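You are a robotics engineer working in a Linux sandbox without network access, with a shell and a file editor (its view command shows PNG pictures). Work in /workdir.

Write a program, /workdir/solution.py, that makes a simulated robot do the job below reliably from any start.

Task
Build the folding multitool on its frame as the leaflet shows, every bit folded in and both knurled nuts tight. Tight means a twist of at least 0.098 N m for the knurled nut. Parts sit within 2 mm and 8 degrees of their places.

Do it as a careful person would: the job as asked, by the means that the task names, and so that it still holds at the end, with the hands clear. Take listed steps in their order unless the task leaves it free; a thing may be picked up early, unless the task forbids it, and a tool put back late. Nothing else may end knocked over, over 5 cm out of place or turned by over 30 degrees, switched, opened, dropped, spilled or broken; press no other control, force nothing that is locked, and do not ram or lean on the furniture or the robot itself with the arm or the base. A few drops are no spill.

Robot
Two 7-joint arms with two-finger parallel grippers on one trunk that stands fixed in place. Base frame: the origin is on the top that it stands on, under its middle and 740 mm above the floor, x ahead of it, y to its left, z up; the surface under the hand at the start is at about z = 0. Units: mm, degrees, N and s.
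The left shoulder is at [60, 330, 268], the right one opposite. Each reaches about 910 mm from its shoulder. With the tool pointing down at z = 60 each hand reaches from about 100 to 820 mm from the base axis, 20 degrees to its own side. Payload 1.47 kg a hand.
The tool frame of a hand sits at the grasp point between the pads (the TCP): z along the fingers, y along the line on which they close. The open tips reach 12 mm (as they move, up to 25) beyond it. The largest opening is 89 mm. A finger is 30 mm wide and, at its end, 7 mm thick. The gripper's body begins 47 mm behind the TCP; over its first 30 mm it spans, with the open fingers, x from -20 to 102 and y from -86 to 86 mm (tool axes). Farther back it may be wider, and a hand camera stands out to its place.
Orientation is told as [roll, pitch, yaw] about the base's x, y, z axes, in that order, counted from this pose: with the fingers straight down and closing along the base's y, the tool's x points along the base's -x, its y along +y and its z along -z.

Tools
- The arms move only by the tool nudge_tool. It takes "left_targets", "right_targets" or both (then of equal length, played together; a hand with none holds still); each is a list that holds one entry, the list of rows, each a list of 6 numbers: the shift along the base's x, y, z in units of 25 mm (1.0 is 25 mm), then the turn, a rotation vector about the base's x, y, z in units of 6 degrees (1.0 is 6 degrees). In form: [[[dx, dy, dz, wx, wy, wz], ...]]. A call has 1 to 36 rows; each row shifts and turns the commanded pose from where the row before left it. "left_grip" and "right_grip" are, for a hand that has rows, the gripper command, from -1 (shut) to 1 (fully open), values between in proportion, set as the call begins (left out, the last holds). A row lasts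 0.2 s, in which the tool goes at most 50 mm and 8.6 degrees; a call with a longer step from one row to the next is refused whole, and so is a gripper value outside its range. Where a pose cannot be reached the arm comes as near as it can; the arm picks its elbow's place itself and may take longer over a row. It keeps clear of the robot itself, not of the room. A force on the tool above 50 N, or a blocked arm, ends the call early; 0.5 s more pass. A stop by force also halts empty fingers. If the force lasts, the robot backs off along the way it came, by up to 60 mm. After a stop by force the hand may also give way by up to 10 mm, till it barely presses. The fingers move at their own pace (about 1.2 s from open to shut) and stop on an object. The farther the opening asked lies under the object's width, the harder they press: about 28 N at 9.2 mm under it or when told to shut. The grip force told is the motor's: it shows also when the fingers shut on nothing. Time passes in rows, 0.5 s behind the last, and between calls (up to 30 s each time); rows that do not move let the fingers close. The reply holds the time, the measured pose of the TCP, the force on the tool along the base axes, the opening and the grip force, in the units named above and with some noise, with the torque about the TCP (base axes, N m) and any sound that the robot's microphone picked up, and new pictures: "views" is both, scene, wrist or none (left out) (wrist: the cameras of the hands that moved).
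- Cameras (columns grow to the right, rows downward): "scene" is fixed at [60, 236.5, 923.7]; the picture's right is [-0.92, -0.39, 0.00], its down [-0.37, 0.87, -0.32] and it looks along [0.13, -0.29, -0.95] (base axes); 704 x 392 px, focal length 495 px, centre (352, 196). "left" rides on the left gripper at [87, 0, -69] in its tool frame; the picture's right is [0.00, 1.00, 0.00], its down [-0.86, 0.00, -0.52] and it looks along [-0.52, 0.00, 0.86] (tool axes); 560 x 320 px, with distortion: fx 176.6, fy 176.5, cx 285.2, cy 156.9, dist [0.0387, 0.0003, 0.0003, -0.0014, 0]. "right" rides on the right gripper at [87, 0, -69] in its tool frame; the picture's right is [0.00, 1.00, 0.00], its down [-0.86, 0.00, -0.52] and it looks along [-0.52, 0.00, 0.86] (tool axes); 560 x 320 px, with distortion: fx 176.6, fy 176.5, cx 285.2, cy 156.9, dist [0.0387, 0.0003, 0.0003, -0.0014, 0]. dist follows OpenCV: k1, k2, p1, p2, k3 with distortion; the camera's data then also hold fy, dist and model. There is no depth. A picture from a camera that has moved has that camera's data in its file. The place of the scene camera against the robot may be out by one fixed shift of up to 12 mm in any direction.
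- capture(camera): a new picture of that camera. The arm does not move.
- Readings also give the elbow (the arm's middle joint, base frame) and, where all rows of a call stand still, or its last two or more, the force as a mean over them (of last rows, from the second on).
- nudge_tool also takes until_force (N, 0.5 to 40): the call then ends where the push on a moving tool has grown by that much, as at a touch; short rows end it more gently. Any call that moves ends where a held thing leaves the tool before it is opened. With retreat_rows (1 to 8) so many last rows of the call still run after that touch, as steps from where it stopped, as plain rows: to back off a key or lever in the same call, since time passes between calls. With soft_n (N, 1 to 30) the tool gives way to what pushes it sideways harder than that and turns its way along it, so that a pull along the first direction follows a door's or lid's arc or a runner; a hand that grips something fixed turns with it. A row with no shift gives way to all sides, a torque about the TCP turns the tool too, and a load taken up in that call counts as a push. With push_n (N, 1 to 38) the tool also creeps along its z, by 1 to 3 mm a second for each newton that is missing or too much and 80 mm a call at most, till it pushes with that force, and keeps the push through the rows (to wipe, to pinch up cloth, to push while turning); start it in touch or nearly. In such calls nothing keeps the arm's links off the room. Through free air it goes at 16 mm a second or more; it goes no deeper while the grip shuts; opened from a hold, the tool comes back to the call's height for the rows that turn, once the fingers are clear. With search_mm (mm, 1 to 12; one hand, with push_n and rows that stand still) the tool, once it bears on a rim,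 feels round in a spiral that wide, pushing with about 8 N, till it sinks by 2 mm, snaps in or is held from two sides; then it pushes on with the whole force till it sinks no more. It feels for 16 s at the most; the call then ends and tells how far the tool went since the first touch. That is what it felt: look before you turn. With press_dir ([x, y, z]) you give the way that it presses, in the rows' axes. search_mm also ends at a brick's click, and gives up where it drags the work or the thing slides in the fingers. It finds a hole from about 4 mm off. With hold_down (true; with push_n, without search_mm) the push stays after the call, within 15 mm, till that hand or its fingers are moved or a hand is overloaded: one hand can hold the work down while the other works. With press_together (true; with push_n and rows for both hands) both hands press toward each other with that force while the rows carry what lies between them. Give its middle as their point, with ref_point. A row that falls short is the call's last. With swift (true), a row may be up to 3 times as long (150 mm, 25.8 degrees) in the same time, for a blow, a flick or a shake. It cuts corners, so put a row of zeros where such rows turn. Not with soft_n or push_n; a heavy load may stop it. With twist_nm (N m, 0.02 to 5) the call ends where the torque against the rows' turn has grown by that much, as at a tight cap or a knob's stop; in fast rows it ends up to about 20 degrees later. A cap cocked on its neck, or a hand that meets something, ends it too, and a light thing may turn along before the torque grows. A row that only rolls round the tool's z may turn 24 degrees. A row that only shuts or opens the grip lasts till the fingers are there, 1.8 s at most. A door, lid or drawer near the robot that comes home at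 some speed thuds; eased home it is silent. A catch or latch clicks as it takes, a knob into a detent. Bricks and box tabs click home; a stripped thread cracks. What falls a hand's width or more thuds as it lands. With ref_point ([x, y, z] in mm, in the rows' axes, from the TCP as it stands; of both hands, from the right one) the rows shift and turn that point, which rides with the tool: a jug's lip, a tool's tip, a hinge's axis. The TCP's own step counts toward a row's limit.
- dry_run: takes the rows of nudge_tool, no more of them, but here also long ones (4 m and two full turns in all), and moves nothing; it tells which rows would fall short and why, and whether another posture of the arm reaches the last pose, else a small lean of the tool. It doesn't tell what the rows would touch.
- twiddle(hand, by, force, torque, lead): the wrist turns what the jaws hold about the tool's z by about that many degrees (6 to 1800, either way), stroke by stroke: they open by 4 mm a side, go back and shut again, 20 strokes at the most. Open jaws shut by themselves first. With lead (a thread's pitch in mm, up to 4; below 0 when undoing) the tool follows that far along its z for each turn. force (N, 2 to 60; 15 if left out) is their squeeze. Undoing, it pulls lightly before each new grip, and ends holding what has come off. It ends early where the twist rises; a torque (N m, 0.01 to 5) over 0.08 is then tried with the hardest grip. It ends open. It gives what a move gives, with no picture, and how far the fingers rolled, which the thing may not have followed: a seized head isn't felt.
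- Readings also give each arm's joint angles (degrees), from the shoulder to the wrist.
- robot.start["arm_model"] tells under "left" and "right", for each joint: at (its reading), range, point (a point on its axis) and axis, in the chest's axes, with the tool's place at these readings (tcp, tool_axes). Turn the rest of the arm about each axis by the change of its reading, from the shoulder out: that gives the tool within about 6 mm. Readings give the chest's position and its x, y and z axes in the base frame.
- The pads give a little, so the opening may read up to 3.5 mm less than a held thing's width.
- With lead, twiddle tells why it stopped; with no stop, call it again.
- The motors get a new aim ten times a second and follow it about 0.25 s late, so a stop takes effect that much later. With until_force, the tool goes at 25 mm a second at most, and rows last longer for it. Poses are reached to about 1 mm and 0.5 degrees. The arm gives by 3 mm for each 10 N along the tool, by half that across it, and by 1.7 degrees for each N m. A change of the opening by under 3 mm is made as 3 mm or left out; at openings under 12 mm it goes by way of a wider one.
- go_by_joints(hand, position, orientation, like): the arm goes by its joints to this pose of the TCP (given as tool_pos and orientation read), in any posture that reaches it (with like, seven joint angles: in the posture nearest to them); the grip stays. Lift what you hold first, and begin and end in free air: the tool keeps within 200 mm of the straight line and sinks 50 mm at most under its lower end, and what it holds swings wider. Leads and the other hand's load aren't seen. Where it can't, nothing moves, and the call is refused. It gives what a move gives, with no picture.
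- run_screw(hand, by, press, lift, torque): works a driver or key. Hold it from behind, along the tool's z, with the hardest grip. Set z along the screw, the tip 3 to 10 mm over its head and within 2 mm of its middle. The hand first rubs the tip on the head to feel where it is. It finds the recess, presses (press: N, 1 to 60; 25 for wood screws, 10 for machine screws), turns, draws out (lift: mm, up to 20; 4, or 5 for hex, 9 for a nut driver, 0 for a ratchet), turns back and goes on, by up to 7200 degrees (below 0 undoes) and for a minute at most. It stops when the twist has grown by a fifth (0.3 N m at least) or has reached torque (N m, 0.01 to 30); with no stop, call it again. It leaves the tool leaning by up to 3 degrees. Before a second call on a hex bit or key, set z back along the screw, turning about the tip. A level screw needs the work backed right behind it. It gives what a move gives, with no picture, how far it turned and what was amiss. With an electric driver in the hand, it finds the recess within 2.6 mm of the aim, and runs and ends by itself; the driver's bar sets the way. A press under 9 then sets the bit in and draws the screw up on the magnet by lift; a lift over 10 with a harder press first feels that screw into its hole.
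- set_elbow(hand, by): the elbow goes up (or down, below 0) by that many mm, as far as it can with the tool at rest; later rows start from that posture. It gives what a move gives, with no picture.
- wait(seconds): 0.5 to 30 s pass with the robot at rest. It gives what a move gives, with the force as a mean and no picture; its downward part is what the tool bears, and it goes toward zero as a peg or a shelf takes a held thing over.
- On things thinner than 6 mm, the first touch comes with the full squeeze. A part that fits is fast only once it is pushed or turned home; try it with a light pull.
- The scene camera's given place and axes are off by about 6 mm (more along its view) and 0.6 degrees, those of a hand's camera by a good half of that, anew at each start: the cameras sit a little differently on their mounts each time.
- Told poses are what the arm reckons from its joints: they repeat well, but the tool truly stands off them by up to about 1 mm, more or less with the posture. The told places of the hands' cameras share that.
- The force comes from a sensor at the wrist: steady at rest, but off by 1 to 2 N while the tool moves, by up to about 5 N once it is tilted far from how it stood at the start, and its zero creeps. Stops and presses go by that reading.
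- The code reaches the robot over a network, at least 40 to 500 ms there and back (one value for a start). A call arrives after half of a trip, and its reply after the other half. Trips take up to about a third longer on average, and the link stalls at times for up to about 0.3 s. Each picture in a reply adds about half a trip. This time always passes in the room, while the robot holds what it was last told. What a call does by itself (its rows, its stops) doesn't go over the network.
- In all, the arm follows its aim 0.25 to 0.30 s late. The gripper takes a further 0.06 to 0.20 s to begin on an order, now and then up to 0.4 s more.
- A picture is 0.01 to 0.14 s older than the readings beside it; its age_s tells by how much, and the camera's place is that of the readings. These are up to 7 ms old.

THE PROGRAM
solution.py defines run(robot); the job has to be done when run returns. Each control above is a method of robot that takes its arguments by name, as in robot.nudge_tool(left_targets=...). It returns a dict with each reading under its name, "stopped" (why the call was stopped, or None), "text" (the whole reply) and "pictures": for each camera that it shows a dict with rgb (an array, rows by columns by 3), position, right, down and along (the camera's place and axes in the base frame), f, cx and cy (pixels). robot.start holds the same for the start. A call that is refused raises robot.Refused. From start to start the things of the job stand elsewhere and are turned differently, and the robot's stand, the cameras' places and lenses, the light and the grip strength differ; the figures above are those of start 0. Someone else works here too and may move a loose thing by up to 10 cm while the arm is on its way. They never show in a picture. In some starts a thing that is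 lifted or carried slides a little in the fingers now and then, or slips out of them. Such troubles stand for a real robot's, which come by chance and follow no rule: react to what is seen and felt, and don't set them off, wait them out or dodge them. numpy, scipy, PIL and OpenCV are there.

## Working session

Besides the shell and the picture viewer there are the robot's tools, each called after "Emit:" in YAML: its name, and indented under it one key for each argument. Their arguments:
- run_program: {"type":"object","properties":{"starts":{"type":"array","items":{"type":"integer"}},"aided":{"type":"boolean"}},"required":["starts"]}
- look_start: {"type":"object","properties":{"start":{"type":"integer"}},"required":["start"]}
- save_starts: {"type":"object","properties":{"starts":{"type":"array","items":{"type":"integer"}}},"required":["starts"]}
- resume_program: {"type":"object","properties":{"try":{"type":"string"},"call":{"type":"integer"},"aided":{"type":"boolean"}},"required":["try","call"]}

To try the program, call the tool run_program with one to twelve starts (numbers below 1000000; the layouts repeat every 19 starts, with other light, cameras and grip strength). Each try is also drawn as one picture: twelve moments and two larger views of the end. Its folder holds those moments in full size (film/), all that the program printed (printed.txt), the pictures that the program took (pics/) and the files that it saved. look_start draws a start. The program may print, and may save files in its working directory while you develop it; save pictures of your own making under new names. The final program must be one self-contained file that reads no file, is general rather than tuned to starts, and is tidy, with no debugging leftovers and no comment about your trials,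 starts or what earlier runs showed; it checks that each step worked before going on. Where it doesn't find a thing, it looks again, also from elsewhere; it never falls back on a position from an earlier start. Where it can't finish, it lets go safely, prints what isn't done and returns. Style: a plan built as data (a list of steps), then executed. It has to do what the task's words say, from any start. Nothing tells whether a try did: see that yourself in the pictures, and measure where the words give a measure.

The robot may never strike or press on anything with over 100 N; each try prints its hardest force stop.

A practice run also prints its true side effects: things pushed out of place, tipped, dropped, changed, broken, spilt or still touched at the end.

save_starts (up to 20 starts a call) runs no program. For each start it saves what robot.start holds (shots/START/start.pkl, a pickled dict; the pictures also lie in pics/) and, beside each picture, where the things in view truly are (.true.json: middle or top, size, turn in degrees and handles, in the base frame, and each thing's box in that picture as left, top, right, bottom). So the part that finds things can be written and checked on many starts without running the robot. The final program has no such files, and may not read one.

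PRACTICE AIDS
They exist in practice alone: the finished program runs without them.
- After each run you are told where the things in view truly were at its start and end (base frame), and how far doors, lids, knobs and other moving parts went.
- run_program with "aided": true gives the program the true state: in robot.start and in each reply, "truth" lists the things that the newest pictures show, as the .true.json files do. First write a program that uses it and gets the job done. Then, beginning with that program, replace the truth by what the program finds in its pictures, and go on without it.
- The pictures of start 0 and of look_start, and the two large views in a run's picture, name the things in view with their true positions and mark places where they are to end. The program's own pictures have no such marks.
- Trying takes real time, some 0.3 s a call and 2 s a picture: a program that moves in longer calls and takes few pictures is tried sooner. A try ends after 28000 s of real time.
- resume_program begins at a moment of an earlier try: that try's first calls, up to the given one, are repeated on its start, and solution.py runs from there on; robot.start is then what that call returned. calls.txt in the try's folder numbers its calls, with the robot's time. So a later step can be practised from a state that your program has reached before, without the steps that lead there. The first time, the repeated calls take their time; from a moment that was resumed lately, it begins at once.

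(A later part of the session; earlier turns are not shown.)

View /workdir/runs/023_start4/film.png

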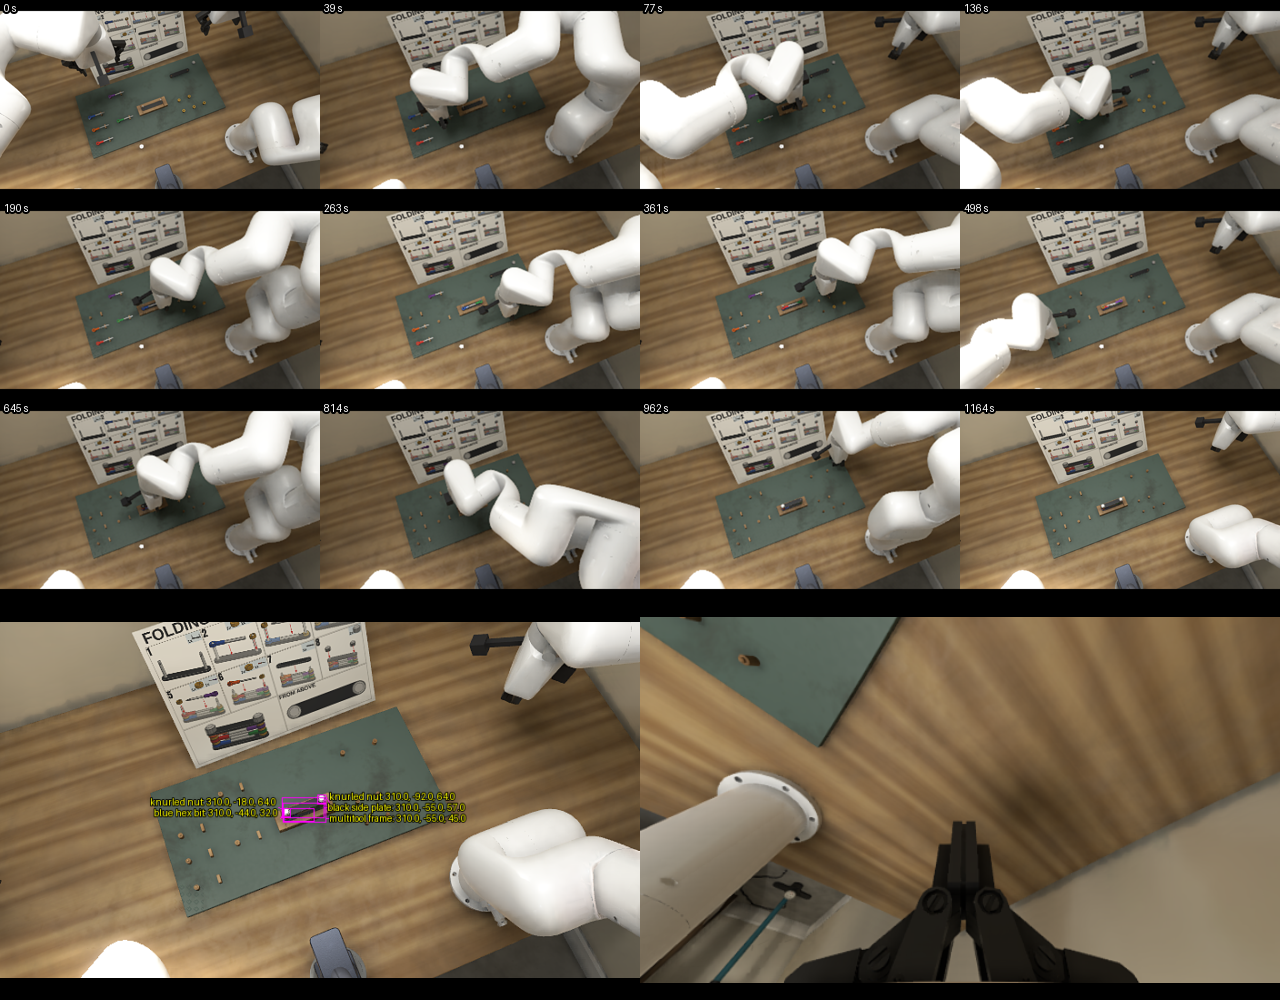

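```bash
cd /workdir && ls && wc -l src/*.py && cat src/10_base.py src/20_view.py src/30_shape.py
```

```text
dev
pics
runs
shots
solution.py
src
start0
v
   91 src/10_base.py
  132 src/20_view.py
  225 src/30_shape.py
  191 src/40_arm.py
  182 src/50_bench.py
  405 src/60_job.py
   51 src/70_plan.py
 1277 total
from collections import namedtuple
from functools import cached_property
from itertools import product

import cv2
import numpy as np
from numpy.lib.stride_tricks import sliding_window_view
from scipy.optimize import least_squares
from scipy.spatial.transform import Rotation

# Lengths are in mm, angles in degrees, places in the robot's base frame.
UP = np.array([0.0, 0.0, 1.0])


# ---------------------------------------------------------------- geometry

def turn(vector):
    return Rotation.from_rotvec(np.array(vector, float), degrees=True).as_matrix()


def rotvec(matrix):
    return Rotation.from_matrix(matrix).as_rotvec(degrees=True)


def wrap(angle, period=360.0):
    return (angle + period / 2) % period - period / 2


def heading(yaw):
    return np.array([np.cos(np.radians(yaw)), np.sin(np.radians(yaw)), 0.0])


def bearing(vector):
    return float(np.degrees(np.arctan2(vector[1], vector[0])))


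def apart(a, b):
    """Distance between places, seen from above."""
    return np.linalg.norm((np.asarray(a) - np.asarray(b))[..., :2], axis=-1)


def lifted(place, z):
    return np.array([place[0], place[1], z], float)


def lattice(xs, ys):
    return np.stack(np.meshgrid(xs, ys, [0.0], indexing='ij'), -1)[:, :, 0]


def disc(radius, step):
    span = step * np.arange(-(radius // step), radius // step + 1)
    points = lattice(span, span).reshape(-1, 3)
    return points[apart(points, 0) <= radius + step / 2]


class Frame:
    """A place and an attitude."""

    def __init__(self, origin, axes):
        self.origin, self.axes = np.array(origin, float), axes

    @classmethod
    def level(cls, origin, yaw):
        return cls(origin, turn(UP * yaw))

    @property
    def yaw(self):
        return bearing(self.axes[:, 0])

    @property
    def tilt(self):
        return float(np.degrees(np.arccos(np.clip(self.axes[2, 2], -1, 1))))

    def outer(self, points):
        return self.origin + np.asarray(points, float) @ self.axes.T

    def inner(self, points):
        return (np.asarray(points, float) - self.origin) @ self.axes

    def moved(self, by):
        """Shifted by by[:3] and turned by by[3:], both in the frame's own axes."""
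        return Frame(self.outer(by[:3]), self.axes @ turn(by[3:]))

    def turned(self, angle):
        return self.moved([0, 0, 0, 0, 0, angle])

    def carrying(self, other):
        return Frame(self.outer(other.origin), self.axes @ other.axes)

    def seeing(self, other):
        return Frame(self.inner(other.origin), self.axes.T @ other.axes)


# ---------------------------------------------------------------- pictures

BOARD_COLOUR = np.array([96, 110, 100], np.float32)


def sample(image, pixels, method=cv2.INTER_LINEAR):
    pixels = np.asarray(pixels, np.float32)
    grid = pixels if pixels.ndim == 3 else pixels[None]
    values = cv2.remap(image, grid[..., 0], grid[..., 1], method)
    return values if pixels.ndim == 3 else values[0]


def camera_frame(picture):
    axes = np.array([picture[key] for key in ('right', 'down', 'along')], float).T
    return Frame(picture['position'], Rotation.from_matrix(axes).as_matrix())


class View:
    """One picture with the camera that took it. The mount corrects the camera's told place."""

    def __init__(self, picture, told, mount, board_colour=None, finger_corners=None):
        self.rgb = np.asarray(picture['rgb'], np.float32)
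        self.told, self.camera = told, told.moved(mount)
        self.focal = np.array([picture['f'], picture.get('fy', picture['f'])])
        self.centre = np.array([picture['cx'], picture['cy']])
        self.lens = np.zeros(5) if picture.get('dist') is None else picture['dist']
        self.fingers = None if finger_corners is None else self.project(finger_corners)
        self.board_colour = self.greenest_colour() if board_colour is None else board_colour
        smooth = cv2.GaussianBlur(self.rgb, (0, 0), 0.6)
        self.du = cv2.Scharr(smooth, -1, 1, 0) / 32
        self.dv = cv2.Scharr(smooth, -1, 0, 1) / 32
        uu, vv, uv = ((a * b).sum(2) for a, b in ((self.du, self.du), (self.dv, self.dv), (self.du, self.dv)))
        grain = np.sqrt(np.percentile(uu + vv, 40)) + 0.7
        self.sway = np.dstack([uu - vv, 2 * uv]) / (uu + vv + (2.5 * grain) ** 2)[..., None]
        self.tints = {}

    def greenest_colour(self):
        """The colour of the green board, as this camera renders it."""
        pixels = self.project(lattice(np.arange(80, 460, 4), np.arange(-350, 350, 4)).reshape(-1, 3))
        colours = sample(cv2.blur(self.rgb, (5, 5)), pixels[self.shows(pixels)]) + 1
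        warmth = np.log(colours[:, 0] / colours[:, 1])
        return np.median(colours[warmth <= np.percentile(warmth, 10) + 0.1], 0)

    @cached_property
    def hsv(self):
        balanced = cv2.GaussianBlur(self.rgb, (0, 0), 0.7) * (BOARD_COLOUR / self.board_colour)
        return cv2.split(cv2.cvtColor(balanced.astype(np.float32), cv2.COLOR_RGB2HSV))

    @cached_property
    def contrast(self):
        """How much brighter each pixel is than its surroundings, in blue, where board and table are alike."""
        blue = self.rgb[..., 2]
        return np.log((cv2.GaussianBlur(blue, (0, 0), 0.7) + 5) / (cv2.medianBlur(blue.astype(np.uint8), 61) + 5.0))

    def tinted(self, tint):
        if tint not in self.tints:
            self.tints[tint] = tint(self).astype(np.float32)
        return self.tints[tint]

    def project(self, points):
        local = self.camera.inner(points)
        depth = np.maximum(local[..., 2], 1.0)
        x, y = local[..., 0] / depth, local[..., 1] / depth
        k1, k2, p1, p2, k3 = self.lens
        r = np.minimum(x * x + y * y, 9.0)
        gain = 1 + r * (k1 + r * (k2 + r * k3))
        bent = np.stack([x * gain + 2 * p1 * x * y + p2 * (r + 2 * x * x),
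                         y * gain + 2 * p2 * x * y + p1 * (r + 2 * y * y)], -1)
        return np.where((local[..., 2:] > 1) & (r[..., None] < 4), self.centre + self.focal * bent, -999.0)

    def shows(self, pixels):
        """Which pixels lie in the picture and are not covered by the fingers."""
        shown = ((pixels > 3) & (pixels < np.array(self.rgb.shape[1::-1]) - 4)).all(-1)
        if self.fingers is not None:
            u, v = pixels[..., 0], pixels[..., 1]
            between = (u > self.fingers[:, 0].min() + 2) & (u < self.fingers[:, 0].max() - 2) & (v < 280)
            shown &= between | (v < self.fingers[:, 1].min() - 3)
        return shown

    def edges(self, points, tangents):
        """Pixels and normals of edge points."""
        pixels = self.project(points)
        along = self.project(points + 0.1 * tangents) - pixels
        along /= np.maximum(np.linalg.norm(along, axis=-1, keepdims=True), 1e-9)
        return pixels, along[..., ::-1] * [1, -1]

    def agreement(self, pixels, normals):
        """Per edge point: 1 where the picture has an edge that runs the same way, about 0 in clutter."""
        sway = sample(self.sway, pixels)
        return sway[..., 0] * (normals[..., 0] ** 2 - normals[..., 1] ** 2) + sway[..., 1] * 2 * normals.prod(-1)

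    def mean(self, values, pixels):
        """The mean over the pixels that are shown; less, if most of them are not."""
        shown = self.shows(pixels)
        return (values * shown).sum(-1) / np.maximum(shown.sum(-1), 0.5 * shown.shape[-1])

    def snap(self, pixels, normals, reach):
        """The picture's edges next to edge points, and the trust in each."""
        steps = np.arange(-reach - 0.5, reach + 0.6, 0.25)
        line = pixels[:, None] + steps[:, None] * normals[:, None]
        du, dv = (sample(image, line, cv2.INTER_CUBIC) for image in (self.du, self.dv))
        slope = np.linalg.norm(du * normals[:, None, :1] + dv * normals[:, None, 1:], axis=2)
        before, middle, after = slope[:, :-4], slope[:, 2:-2], slope[:, 4:]
        crest = (middle >= slope[:, 1:-3]) & (middle >= slope[:, 3:-1])
        merit = crest * middle * np.exp(-(steps[2:-2] / reach) ** 2)
        best = np.arange(len(pixels)), merit.argmax(1)
        bend = np.minimum(before[best] - 2 * middle[best] + after[best], -1e-6)
        offset = steps[2:-2][best[1]] + np.clip(0.25 * (before[best] - after[best]) / bend, -0.3, 0.3)
        found = pixels + offset[:, None] * normals
        trust = (merit[best] > 0) * self.shows(pixels) * np.clip(self.agreement(found, normals), 0, 1)
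        return found, trust


def ramp(values, low, high):
    return np.clip((values - low) / (high - low), 0, 1)


def coloured(hue, spread, saturation):
    def tint(view):
        return np.exp(-(wrap(view.hsv[0] - hue) / spread) ** 4) * ramp(view.hsv[1], saturation - 0.08, saturation + 0.08)
    return tint


def steely(view):
    return ramp(view.contrast, 0.08, 0.4) * ramp(view.hsv[1], 0.32, 0.2)


def blackish(view):
    greenish = ramp(abs(wrap(view.hsv[0] - 140)), 70, 40) * ramp(view.hsv[1], 0.05, 0.12)
    return ramp(view.contrast, 0.0, -0.35) * ramp(view.hsv[1], 0.35, 0.22) * (1 - 0.7 * greenish)


# ---------------------------------------------------------------- what the things look like

def arc(x, radius, height, start=0.0, end=360.0, z=0.0):
    """A round wall, as points on its top edge, outward normals and heights. A hole has a negative radius."""
    count = max(4, int(abs(radius) * np.radians(end - start) / 0.8))
    rays = np.array([heading(start + (end - start) * (i + 0.5) / count) for i in range(count)])
    return [x, 0, z] + abs(radius) * rays, np.sign(radius) * rays, np.full(count, float(height))


def wall(a, b, height, z=0.0, spacing=1.0):
    """A straight wall whose outside is on the right on the way from a to b."""
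    a, b = lifted(a, z), lifted(b, z)
    count = max(2, int(apart(a, b) / spacing))
    points = a + np.outer((np.arange(count) + 0.5) / count, b - a)
    return points, np.tile(np.cross(b - a, UP) / apart(a, b), (count, 1)), np.full(count, float(height))


def flanks(start, end, half, height, z=0.0, spacing=1.0):
    return wall((start, -half), (end, -half), height, z, spacing), wall((end, half), (start, half), height, z, spacing)


class Shape:
    """A thing's look, in its own frame: the origin is on its top face and x runs along it.

    The strokes (from x, to x, half width) cover the patch that has its tint; the walls make its outline.
    The period is the turn after which it looks the same, 0 if it is round. The waist, where it is gripped,
    lies that far under the top, and up is the way that has to point up when it is fitted.
    """

    def __init__(self, tint, strokes, walls, thick, period, waist=None, up=UP):
        self.tint, self.strokes, self.thick, self.period = tint, strokes, thick, period
        self.waist, self.up = waist or thick / 2, np.array(up, float)
        self.points, self.normals, self.heights = (np.concatenate(column) for column in zip(*walls))
        self.extent = max(max(-a, b) + half for a, b, half in strokes) + 8
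        self.cell = max(1.5, self.extent / 25)
        self.cells = int(self.extent / self.cell)
        points = disc(self.extent, 1.5 * self.cell)
        inside, *sides = self.stencil(points)
        self.inside, self.around = points[inside], points[np.any(sides, 0)]

    def stencil(self, points):
        """Which points lie on the tinted patch, and which just beyond each of its ends and sides."""
        x, y = points[..., 0], points[..., 1]
        beyond = np.min([np.hypot(x - x.clip(a, b), y) - half for a, b, half in self.strokes], 0)
        band = (beyond > 3) & (beyond < 8)
        past = x - x.clip(self.strokes[0][0], self.strokes[-1][1])
        return beyond < 0, *(band & side for side in (past > abs(y), -past > abs(y), y >= abs(past), -y >= abs(past)))

    def contour(self, frame, view):
        """Points and tangents of the outline in a view: of a wall that faces the camera, its foot."""
        facing = ((frame.inner(view.camera.origin) - self.points) * self.normals).sum(1) > 0
        points = self.points - np.outer(facing * self.heights, UP)
        return frame.outer(points), np.cross(UP, self.normals) @ frame.axes.T

    def merit(self, frame, views, shifts=np.zeros((1, 3))):
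        """How well outline and tint suit the views, from 0 to 1, for each shift. Glare may hide the tint in a view."""
        outlines, tints = [], []
        for view in views:
            points, tangents = self.contour(frame, view)
            pixels, normals = view.edges(points + shifts[:, None], tangents)
            outlines.append(view.mean(view.agreement(pixels, normals), pixels))
            patches = (view.project(frame.outer(patch) + shifts[:, None]) for patch in (self.inside, self.around))
            inside, around = (view.mean(sample(view.tinted(self.tint), pixels), pixels) for pixels in patches)
            tints.append(inside - around)
        return (2 * np.mean(outlines, 0) + np.max(tints, 0)) / 3

    def search(self, frames, shifts, views):
        """The best of all frames, each with each shift."""
        merits = np.array([self.merit(frame, views, shifts) for frame in frames])
        frame, shift = np.unravel_index(merits.argmax(), merits.shape)
        return Frame(frames[frame].origin + shifts[shift], frames[frame].axes)

    def fit(self, frame, views, free=(0, 1, 5)):
        """The frame, changed in the free ones of its three shifts and three turns, that suits the edges best."""
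        free = list(free)
        local = [(view, frame.inner(points), tangents @ frame.axes)
                 for view in views for points, tangents in [self.contour(frame, view)]]

        def placed(values):
            by = np.zeros(6)
            by[free] = values
            return frame.moved(by)

        def contours(values):
            trial = placed(values)
            return [(view, trial.outer(points), tangents @ trial.axes.T) for view, points, tangents in local]

        return placed(adjust(contours, np.zeros(len(free)), np.array([3, 3, 3, 10, 10, 10.0])[free]))

    @cached_property
    def templates(self):
        """The stencil on a grid, for every tenth degree of yaw: the yaws and weights (yaw, region, cell)."""
        near = self.cell * np.arange(-self.cells, self.cells + 1)
        yaws = np.arange(0, max(self.period, 1), 10)
        masks = np.float32([self.stencil(lattice(near, near).reshape(-1, 3) @ turn(UP * yaw)) for yaw in yaws])
        return yaws, masks / masks.sum(2, keepdims=True)

    def spot(self, view, centre, reach, allowed=None):
        """The places round the centre, at its height, where the tint has this shape: (score, frame), best first."""
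        span = np.arange(-reach - self.extent, reach + self.extent, self.cell)
        grid = centre + lattice(span, span)
        pixels = view.project(grid)
        valid = view.shows(pixels)
        if allowed:
            valid[valid] = allowed(grid[valid])
        plan = sample(view.tinted(self.tint), pixels) * valid
        size = self.strokes[0][2] / self.cell
        blobs = cv2.GaussianBlur(plan, (0, 0), 0.7 * size) - cv2.GaussianBlur(plan, (0, 0), 1.8 * size)
        blobs *= apart(grid, centre) < reach
        at = np.nonzero(blobs > max(0.03, np.sort(blobs, None)[-4000:][0]))
        yaws, weights = self.templates
        window = (2 * self.cells + 1,) * 2
        inside, around = (sliding_window_view(np.pad(image, self.cells), window)[at].reshape(-1, weights.shape[2])
                          for image in (plan, plan + np.float32(0.3) * ~valid))
        scores = inside @ weights[:, 0].T - np.max([around @ weights[:, side].T for side in range(1, 5)], 0)
        places, best, spots = grid[at], scores.max(1), []
        while len(spots) < 8 and best.max(initial=0) > 0.15:
            i = best.argmax()
            spots.append((float(best[i]), Frame.level(places[i], yaws[scores[i].argmax()])))
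            best[apart(places, places[i]) < 11] = 0
        return spots


class Roller(Shape):
    """A round thing that lies on its side. The profile lists (x, radius) along its axis."""

    def __init__(self, tint, profile, period):
        self.profile = np.array(profile, float)
        (start, radius), end = profile[0], profile[-1][0]
        walls = [*flanks(start, end, radius, radius, -radius), *flanks(start, end, 0.1, 0)]
        super().__init__(tint, [((start + end) / 2,) * 2 + (0.8 * radius,)], walls, 2 * radius, period, up=(1, 0, 0))

    def contour(self, frame, view):
        eye = frame.inner(view.camera.origin) + self.waist * UP
        toward, axis = eye * [0, 1, 1] / np.linalg.norm(eye[1:]), np.array([1.0, 0.0, 0.0])
        across = np.cross(axis, toward)
        points, tangents = [], []
        for (x, radius), outward in ((self.profile[0], -1), (self.profile[-1], 1)):
            facing = outward * (eye[0] - x) > 0
            for angle in np.radians(np.arange(-84, 270 if facing else 90, 12)):
                points.append(x * axis + radius * (np.cos(angle) * toward + np.sin(angle) * across))
                tangents.append(np.cos(angle) * across - np.sin(angle) * toward)
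        for a, b, side in ((a, b, side) for a, b in zip(self.profile, self.profile[1:]) for side in (-1, 1)):
            for x, radius in np.linspace(a, b, int(2 * (b[0] - a[0])))[1:-1]:
                points.append(x * axis + side * radius * across)
                tangents.append((b[0] - a[0]) * axis + side * (b[1] - a[1]) * across)
        return frame.outer(np.array(points) - self.waist * UP), np.array(tangents) @ frame.axes.T


def adjust(contours, start, spread, reaches=(2.0, 1.5, 1.0, 1.0)):
    """Fit parameters so that contours(parameters), a list of (view, points, tangents), lie on the pictures' edges."""
    values = np.array(start, float)
    for reach in reaches:
        marks = []
        for view, points, tangents in contours(values):
            pixels, normals = view.edges(points, tangents)
            marks.append((normals, *view.snap(pixels, normals, reach)))

        def misses(trial):
            parts = [((view.project(points) - found) * normals).sum(1).clip(-9, 9) * trust
                     for (view, points, _), (normals, found, trust) in zip(contours(trial), marks)]
            return np.concatenate(parts + [0.3 * (trial - start) / spread])

        values = least_squares(misses, values, loss='soft_l1', f_scale=0.2 * reach, max_nfev=8).x
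    return values


def bit_shape(tint):
    walls = [arc(0, 6.9, 5, 35, 325), arc(0, -2.7, 0), *flanks(8, 21, 3.3, 5), wall((22, -3), (22, 3), 0),
             *flanks(25, 59, 1.7, 0, -2.5, 2)]
    return Shape(tint, [(0, 0, 7), (0, 19, 3.3)], walls, 5.0, 360)


BOARD_TOP, PEG_TOP, HOLDER_TOP, POST_TOP = 9.0, 21.0, 29.0, 65.0
POST_OFFSET = 37.0
BEVEL = 1.4  # the holder's outline shows this far under its top
BOARD_SIDES = (-280.0, 280.0), (-160.0, 110.0)  # in the holder's frame: x to the left, y toward the robot

HOLDER = Shape(coloured(35, 28, 0.22), [(-42, 42, 20)],
               [*flanks(-58.4, 58.4, 19.85, 0, -BEVEL, 2), wall((59.9, -18.3), (59.9, 18.3), 0, -BEVEL),
                wall((-59.9, 18.3), (-59.9, -18.3), 0, -BEVEL)], 20.0, 180)
POST = Shape(steely, [(0, 0, 2)], [arc(0, 1.6, 0), arc(0, 2.5, 0, z=-0.9)], 36.0, 0)
BITS = {'blue': bit_shape(coloured(221, 25, 0.35)), 'green': bit_shape(coloured(135, 28, 0.38)),
        'red': bit_shape(coloured(0, 12, 0.4)), 'purple': bit_shape(coloured(277, 25, 0.28)),
        'orange': bit_shape(coloured(21, 9, 0.58))}
SPACER = Shape(coloured(42, 11, 0.5), [(0, 0, 6)], [arc(0, 6, 5), arc(0, -2.7, 0)], 5.0, 0)
PLATE = Shape(blackish, [(-37, 37, 8)],
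              [*flanks(-37, 37, 7.6, 3, spacing=2), arc(37, 7.6, 3, -90, 90), arc(-37, 7.6, 3, 90, 270),
               arc(37, -2.7, 0), arc(-37, -2.7, 0)], 4.0, 180)
NUT = Shape(steely, [(0, 0, 7)], [arc(0, 5.2, 0), arc(0, 7.9, 6.8, z=-3.7)], 10.5, 0, 7.1)
NUT_UPSIDE_DOWN = Shape(steely, [(0, 0, 7)], [arc(0, 7.9, 0), arc(0, -2.4, 0)], 10.5, 0, 3.4, -UP)
NUT_ON_ITS_SIDE = Roller(steely, [(-3.4, 7.9), (3.4, 7.9), (7.1, 5.2)], 360)
SPACER_ON_ITS_SIDE = Roller(SPACER.tint, [(-2.5, 6), (2.5, 6)], 180)


def calibrate(views, holder):
    """The correction of a hand camera's told place, and the holder's frame, from several views of the holder."""
    corners = lattice((-50, 50), (-20, 20)).reshape(-1, 3)
    seen = []
    for view in views:
        shifts = np.concatenate([disc(15, 1.5) + UP * rise for rise in (-12, -6, 0, 6, 12)])
        frame = HOLDER.fit(HOLDER.search([holder], shifts, [view]), [view], (0, 1, 2, 5))
        seen.append(view.project(frame.outer(corners)))
    spread = np.array([3, 3, 3, 0.5, 0.5, 0.5, 20, 20, 20])

    def placed(values):
        for view in views:
            view.camera = view.told.moved(values[:6])
        return holder.moved([*values[6:8], 0, 0, 0, values[8]])

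    def misses(values):
        points = placed(values).outer(corners)
        parts = [(view.project(points) - pixels).ravel() for view, pixels in zip(views, seen)]
        return np.concatenate(parts + [0.3 * values / spread])

    def contours(values):
        frame = placed(values)
        return [(view, *HOLDER.contour(frame, view)) for view in views]

    values = least_squares(misses, np.zeros(9), loss='soft_l1').x
    values = least_squares(misses, values, loss='cauchy').x
    values = adjust(contours, values, 10 * spread, (1.5, 1.0, 1.0))
    return values[:6], placed(values)
```

```bash
cd /workdir && cat src/40_arm.py src/50_bench.py
```

```text
# ---------------------------------------------------------------- the hands

TIP = 25.2  # how far the shut finger tips reach beyond the TCP
CAMERA_OFFSET = 87.0
WIDE_OPEN = 89.0
CLEAR = 76.0  # finger tips and what they hold pass over the posts at this height
ARM_FEET = {'left': np.array([60.0, 330.0, 0.0]), 'right': np.array([60.0, -330.0, 0.0])}
COLUMNS = [np.zeros(3), *ARM_FEET.values()]  # where the robot's trunk and arms stand on the table


class Trouble(Exception):
    """A step went wrong in a way that another try may mend."""


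class Dropped(Trouble):
    """The held part has left the fingers."""

    def __init__(self, kind):
        super().__init__(f'the {kind.name} slipped out of the fingers')
        self.kind = kind


class Pose(Frame):
    """A hand's pose, at its finger tips: x points away from its camera, y is the closing line, z runs up the fingers.

    The spin is the yaw as the wrist has it, so it may lie beyond half a turn. The lean is a rotation vector.
    """

    def __init__(self, tip, spin, lean=(0.0, 0.0, 0.0)):
        self.spin, self.lean = float(spin), np.array(lean, float)
        super().__init__(tip, turn(lean) @ turn(UP * spin))

    def shifted(self, by):
        return Pose(self.origin + by, self.spin, self.lean)

    def at_height(self, z):
        return self.shifted(UP * (z - self.origin[2]))

    def raised(self, z):
        return self.at_height(max(z, self.origin[2]))

    def drawn_back(self, by):
        return self.shifted(by * self.axes[:, 2])

    def toward(self, other, share):
        pairs = (self.origin, other.origin), (self.spin, other.spin), (self.lean, other.lean)
        return Pose(*(a + (b - a) * share for a, b in pairs))


def hand_hull(gap):
    """Outermost points of a hand: finger tips, finger links, the box on its back and its camera."""
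    return np.array([[x, side * y, z] for side in (-1, 1) for xs, y, z in (
        ((-15, 15), gap / 2 + 7, 0), ((-15, 15), 55 + gap / 3, 68), ((57,), 30, 105), ((-108,), 15, 90)) for x in xs])


def waypoints(poses, step, swing):
    way = list(poses[:1])
    for a, b in zip(poses, poses[1:]):
        angle = abs(b.spin - a.spin) + np.linalg.norm(b.lean - a.lean)
        count = int(np.ceil(max(np.linalg.norm(b.origin - a.origin) / step, angle / swing)))
        way += [a.toward(b, (i + 1) / count) for i in range(count)]
    return way


def rows_along(way):
    return [[*map(float, (b.outer(TIP * UP) - a.outer(TIP * UP)) / 25), *map(float, rotvec(b.axes @ a.axes.T) / 6)]
            for a, b in zip(way, way[1:])]


class Hand:
    """One arm. Rows go on from the commanded pose, the aim; the measured pose scatters round it."""

    def __init__(self, robot, name):
        self.robot, self.name, self.side = robot, name, 1 if name == 'left' else -1
        self.mount, self.board_colour = np.zeros(6), None
        self.load = None
        self.read(robot.start)
        self.camera = self.pose.seeing(camera_frame(robot.start['pictures'][name]))

    def spin_for(self, yaw, place, wrist=0.0):
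        """The spin with this yaw at which the last joint comes nearest to the given angle."""
        near = bearing(place - ARM_FEET[self.name]) + self.side * (wrist + 170)
        return near + wrap(yaw - near)

    def read(self, reply, aim=None):
        axes = Rotation.from_euler('xyz', reply[f'{self.name}_orientation'], degrees=True).as_matrix()
        hinge = np.cross(UP, axes[:, 2])
        size = np.linalg.norm(hinge)
        lean = hinge / max(size, 1e-9) * np.degrees(np.arctan2(size, axes[2, 2]))
        tcp = np.array(reply[f'{self.name}_tool_pos'], float)
        spin = self.spin_for(rotvec(turn(-lean) @ axes)[2], tcp + 250 * axes[:, 2], reply[f'{self.name}_joint angles'][6])
        self.pose = Pose(tcp - TIP * axes[:, 2], spin, lean)
        self.gap = reply[f'{self.name}_finger_gap']
        self.on_aim = aim is not None and not reply.get('stopped') and np.linalg.norm(aim.origin - self.pose.origin) < 2.5
        self.readings = self.readings + 1 if self.on_aim else 1
        self.aim = aim.toward(self.pose, 1 / min(self.readings, 6)) if self.on_aim else self.pose
        return reply.get('stopped')

    def nudge(self, way, gap=None, **options):
        if gap is not None:
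            options[f'{self.name}_grip'] = float(np.clip((gap + 0.6) / 45 - 1, -1, 1))
        reply = self.robot.nudge_tool(**{f'{self.name}_targets': [rows_along([self.aim, *way])]}, **options)
        stopped = self.read(reply, way[-1])
        if self.load and (self.gap < 2 or 'left the tool' in (stopped or '')):
            raise Dropped(self.load.kind)
        return stopped

    def move(self, *poses, step=40.0, gap=None, touch=None):
        """Go through the poses. With touch (N), stop at a push that hard and tell whether there was one."""
        options = {} if touch is None else {'until_force': touch}
        way = waypoints([self.aim, *poses], step, 8.0)[1:] + [poses[-1]] * (touch is None)
        misses = 0
        while way:
            part, way = way[:28], way[28:]
            stopped = self.nudge(waypoints([self.aim, part[0]], 45.0, 8.3)[1:-1] + part, gap, **options)
            if stopped and touch is not None:
                return True
            if stopped:
                raise Trouble(f'the {self.name} arm was stopped: {stopped}')
            if not self.on_aim and touch is None:
                misses += 1
                if np.linalg.norm(self.pose.origin - part[-1].origin) > (40 if misses < 3 else 8):
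                    raise Trouble(f'the {self.name} arm fell short of its aim')
                way = way or part[-1:] * (misses < 3)
        return False

    def close_in(self, pose, start, end, touch):
        """Come down the fingers' line from start to end short of a pose. The first stretch is repeated, making up
        for its sideways miss, till it runs true. Tells whether something was touched."""
        for _ in range(5):
            if self.move(pose.drawn_back(start), pose.drawn_back(start - 3.5), step=1.2, touch=touch):
                return True
            miss = apart(pose.inner(self.pose.origin), 0)
            if miss < 0.4:
                break
            self.aim = self.aim.toward(self.pose, 0.6)
        if miss > 2:
            raise Trouble(f'the {self.name} arm does not get into line')
        return self.move(self.aim.drawn_back(end - pose.inner(self.aim.origin)[2]), step=1.0, touch=touch)

    def work_down(self, z, step=1.0):
        """Go straight down to a height, giving way after each touch and going on as long as that gains ground."""
        stalls = 0
        while stalls < 2:
            before = self.pose.origin[2]
            if before < z + 0.5 or not self.move(self.aim.at_height(z), step=step, touch=8):
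                return
            stalls = stalls + 1 if self.pose.origin[2] > before - 0.4 else 0

    def overhang(self, pose):
        """How far the hand and what it holds hang under the middle of its finger tips."""
        points = hand_hull(self.gap)
        if self.load:
            points = np.concatenate([points, self.load.body()])
        return -(points @ pose.axes[2]).min()

    def aloft(self, pose):
        return pose.raised(CLEAR + self.overhang(pose))

    def rise(self):
        self.move(self.aim.shifted(6 * UP), step=3)
        self.move(self.aloft(self.aim), step=25)

    def grip(self, gap):
        stopped = self.nudge([self.aim], gap)
        if stopped:
            raise Trouble(f'the {self.name} fingers were stopped: {stopped}')

    def reaches(self, *poses):
        rows = rows_along(waypoints([self.aim, *poses], 120.0, 45.0))
        return not rows or 'every row is in reach' in self.robot.dry_run(**{f'{self.name}_targets': [rows]})['text']

    def look(self):
        picture = self.robot.capture(camera=self.name)['pictures'][self.name]
        corners = self.pose.outer([[-15, -self.gap / 2, 0], [-15, self.gap / 2, 0]])
        view = View(picture, self.pose.carrying(self.camera), self.mount, self.board_colour, corners)
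        self.board_colour = view.board_colour
        return view

    def looking_at(self, place, yaw, z=CLEAR, back=0.0):
        """The pose with the camera straight above a place, or that far short of it."""
        tip = lifted(place, z) + (CAMERA_OFFSET - back) * heading(yaw)
        return Pose(tip, self.spin_for(yaw, tip))

    def raise_elbow(self):
        try:
            self.read(self.robot.set_elbow(hand=self.name, by=300))
        except self.robot.Refused:
            pass


# ---------------------------------------------------------------- what stands where

class Kind:
    """A kind of part: its shapes (the right way up first), where the fingers may take it and how wide it is there
    (the proper place first), and the pegs (place, radius) that it rests on at first."""

    def __init__(self, name, shapes, holds, pegs, count=1):
        self.name, self.shapes, self.holds, self.pegs, self.count = name, shapes, holds, pegs, count
        self.shape = shapes[0]


KINDS = {kind.name: kind for kind in [
    *(Kind(f'{colour} bit', [shape], [(0, 14), (23, 7), (42, 4)], [(0, 4.5), (48, 9)]) for colour, shape in BITS.items()),
    Kind('spacer', [SPACER, SPACER_ON_ITS_SIDE], [(0, 12)], [(0, 4.5)], 5),
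    Kind('plate', [PLATE], [(0, 16), (25, 16), (-25, 16), (40, 16), (-40, 16)], [(-37, 4.5), (37, 4.5)]),
    Kind('nut', [NUT, NUT_UPSIDE_DOWN, NUT_ON_ITS_SIDE], [(0, 16)], [], 2)]}


class Thing:
    """A part with its frame: in the room if it lies loose, in the hand if it is held."""

    def __init__(self, kind, frame, score=1.0, shape=None):
        self.kind, self.frame, self.score, self.shape = kind, frame, score, shape or kind.shape

    def body(self):
        """Points round its top and its foot."""
        points = self.shape.points
        return self.frame.outer(np.concatenate([points, points * [1, 1, 0] - self.shape.thick * UP]))


def clearance(points, gap, width):
    """How far the nearest of the points (in a hand's frame) stays from the hand as its fingers shut from gap to width."""
    x, y, z = points[:, 0], abs(points[:, 1]), points[:, 2]
    outside = gap / 2 + np.interp(z, [0, 8, 14, 38, 68], [7.5, 7.5, 12, 12, 52])
    fingers = np.max([abs(x) - 15, y - outside, width / 2 - y, -5 * z], 0)
    body = np.max([x - np.interp(z, [68, 100], [20, 60]), -112 - x, y - 90, 62 - z], 0)
    return float(np.minimum(fingers, body).min(initial=99))


class Bench:
    """The holder, the board under it, the leaflet behind the board, the loose parts and the empty pegs."""

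    def __init__(self):
        self.holder = None
        self.stack_top = HOLDER_TOP
        self.loose = []
        self.pegs = np.zeros((0, 3))
        self.missing = {kind: kind.count for kind in KINDS.values()}

    def post(self, side):
        return self.holder.outer([side * POST_OFFSET, 0, POST_TOP - HOLDER_TOP])

    def ground(self, points):
        """The height of the table, the board or the holder at these places."""
        local = self.holder.inner(points)
        over_board = np.all([(low < local[..., i]) & (local[..., i] < high) for i, (low, high) in enumerate(BOARD_SIDES)], 0)
        return np.where((abs(local[..., :2]) < (60, 20)).all(-1), HOLDER_TOP, BOARD_TOP * over_board)

    def room(self, points):
        """How far points are from the leaflet, which leans back behind the board, and from the side walls."""
        leaflet = self.holder.inner(points)[..., 1] - BOARD_SIDES[1][0] + 18 + 0.5 * points[..., 2]
        return np.minimum(leaflet, 630 - abs(points[..., 1]))

    def admits(self, pose, gap):
        return self.holder is None or self.room(pose.outer(hand_hull(gap))).min() > 0

    def unhidden(self, view, kind):
        """A test of the places where a loose part could show: not behind the robot or the work, not on the leaflet."""
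        eye = view.camera.origin

        def allowed(points):
            rays = points - eye
            free = (self.room(eye - rays * eye[2] / rays[..., 2:]) > -4) & (points[..., 0] > -30)
            for foot, radius in zip(COLUMNS, (62, 72, 72)):
                share = ((foot - eye)[:2] * rays[..., :2]).sum(-1) / np.maximum(apart(rays, 0) ** 2, 1)
                free &= apart(eye + share.clip(0, 1)[..., None] * rays, foot) > radius
            for z in np.arange(HOLDER_TOP, POST_TOP + 6, 8):
                local = abs(self.holder.inner(eye + rays * (z - eye[2]) / rays[..., 2:]))
                if kind.name == 'plate':
                    free &= (local[..., 0] > 48) | (local[..., 1] > 11)
                elif kind.count > 1:
                    free &= apart(local, [POST_OFFSET, 0, 0]) > 10
            return free

        return allowed

    def spot(self, kind, view, centre, reach):
        return kind.shape.spot(view, centre, reach, self.unhidden(view, kind))

    def take_stock(self, views, kinds):
        """Note anew where the views suggest parts of these kinds."""
        for kind in kinds:
            found = []
            for view in views:
                below = lifted(view.camera.origin, 15 if kind.name == 'nut' else 20)
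                for score, frame in self.spot(kind, view, below, 1.5 * view.camera.origin[2]):
                    slant = apart(frame.origin, below) / view.camera.origin[2]
                    found.append(Thing(kind, frame, score * (1 - 0.15 * slant)))
            kept = []
            for thing in sorted(found, key=lambda thing: -thing.score):
                if all(apart(thing.frame.origin, other.frame.origin) > 26 for other in kept):
                    kept.append(thing)
            self.loose = [thing for thing in self.loose if thing.kind is not kind] + kept[:self.missing[kind] + 1]

    def likely(self, kind):
        """The loose things that are taken for parts of this kind."""
        things = sorted((thing for thing in self.loose if thing.kind is kind), key=lambda thing: -thing.score)
        return things[:self.missing[kind]]

    def locate(self, shape, rough, views):
        """A thing's frame, from a rough one, a view from above and one from the side.

        Most likely it lies level on something known; else it lies level at another height, or leans.
        """
        above, turning = views[0], [5] * bool(shape.period)
        long = shape.period and shape.up[2] > 0
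        turns = [angle + flip for angle in (-8, -4, 0, 4, 8) for flip in range(0, shape.period, 180)]
        turns = turns if long else range(0, max(shape.period, 1), 15)
        if not long:
            rough = Frame.level(lifted(rough.origin, max(rough.origin[2], self.ground(rough.origin) + shape.thick)), 0)
        frame = shape.search([rough.turned(angle) for angle in turns], disc(6, 0.8), [above])
        frame = shape.fit(frame, [above], [0, 1, *turning])
        ray = above.camera.origin - frame.origin
        ray /= ray[2]
        supports = np.array([self.ground(frame.origin), PEG_TOP])
        resting = shape.search([frame], np.outer(supports + shape.thick - frame.origin[2], ray), views)
        rises = np.outer(np.arange(shape.thick, 66) - frame.origin[2], ray)
        choices = [(shape.fit(resting, views, [0, 1, *turning]), 0.0),
                   (shape.fit(shape.search([frame], rises, views), views, [0, 1, 2, *turning]), 0.08)]
        if long:
            choices.append((shape.search([frame.moved([0, 0, 0, 0, pitch, 0]) for pitch in range(-42, 43, 6)], rises, views), 0.1))
        best = max(choices, key=lambda choice: shape.merit(choice[0], views)[0] - choice[1])[0]
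        return shape.fit(best, [above], [0, 1]) if best.tilt < 1 else best

    def measure(self, thing, views):
        """Find a thing anew in close views. Tells whether it is there."""
        place, roughs = thing.frame.origin, []
        spots = [frame for view in views for _, frame in self.spot(thing.kind, view, place, 30)[:2]]
        for frame in spots + [Frame.level(place, thing.frame.yaw)]:
            if all(apart(frame.origin, other.origin) > 4 for other in roughs):
                roughs.append(frame)
        results = [(shape.merit(frame, views)[0], frame, shape) for shape in thing.kind.shapes
                   for frame in (self.locate(shape, rough, views) for rough in roughs)]
        merit, frame, shape = max(results, key=lambda result: result[0] - apart(result[1].origin, place) / 150)
        if merit > 0.4:
            thing.score, thing.frame, thing.shape = 1 + merit, frame, shape
        return merit > 0.4

    def remove(self, thing):
        """A thing has been picked up; the pegs that it may have rested on stay."""
        self.loose.remove(thing)
        foot = thing.frame.outer([0, 0, -thing.shape.thick])
        if thing.frame.tilt < 5 and abs(foot[2] - PEG_TOP) < 1:
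            for x, radius in thing.kind.pegs:
                rim = thing.frame.outer(arc(x, radius, 0, z=1 - thing.shape.thick)[0])
                self.pegs = np.concatenate([self.pegs, self.holder.inner(rim)])

    def obstacles(self, but=None):
        """Points on top of everything that stands on the table."""
        posts = [arc(side * POST_OFFSET, 3 if self.missing[KINDS['plate']] else 8, 0, z=z - HOLDER_TOP)[0]
                 for side in (-1, 1) for z in (POST_TOP, POST_TOP + 4)]
        stack = lattice(np.arange(-44, 45, 4), (-7, 0, 7)).reshape(-1, 3) + (self.stack_top - HOLDER_TOP) * UP
        (left, right), (far, near) = BOARD_SIDES
        corners = [(left, far), (right, far), (right, near), (left, near)]
        rim = [wall(a, b, 0, BOARD_TOP - HOLDER_TOP, 4)[0] for a, b in zip(corners, np.roll(corners, 1, 0))]
        things = [thing.body() for kind in KINDS.values() for thing in self.likely(kind) if thing is not but]
        fixed = np.concatenate([HOLDER.points + BEVEL * UP, stack, self.pegs, *posts, *rim])
        return np.concatenate([self.holder.outer(fixed), *things])

    def free_places(self):
        """Places on the board near the holder, the roomiest first."""
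        obstacles = self.obstacles()
        places = self.holder.outer(lattice(np.arange(-90, 91, 15), (-105, -90, -75, 60, 70)).reshape(-1, 3))
        body = lattice((-45, -20, 0, 20, 45), (0,)).reshape(-1, 3) @ self.holder.axes.T

        def merit(place):
            room = apart(obstacles[:, None], place + body).min()
            return min(room, 40) - apart(place, self.holder.outer([0, -90, 0])) / 50

        return [lifted(place, BOARD_TOP) for place in sorted(places, key=merit, reverse=True)]
```

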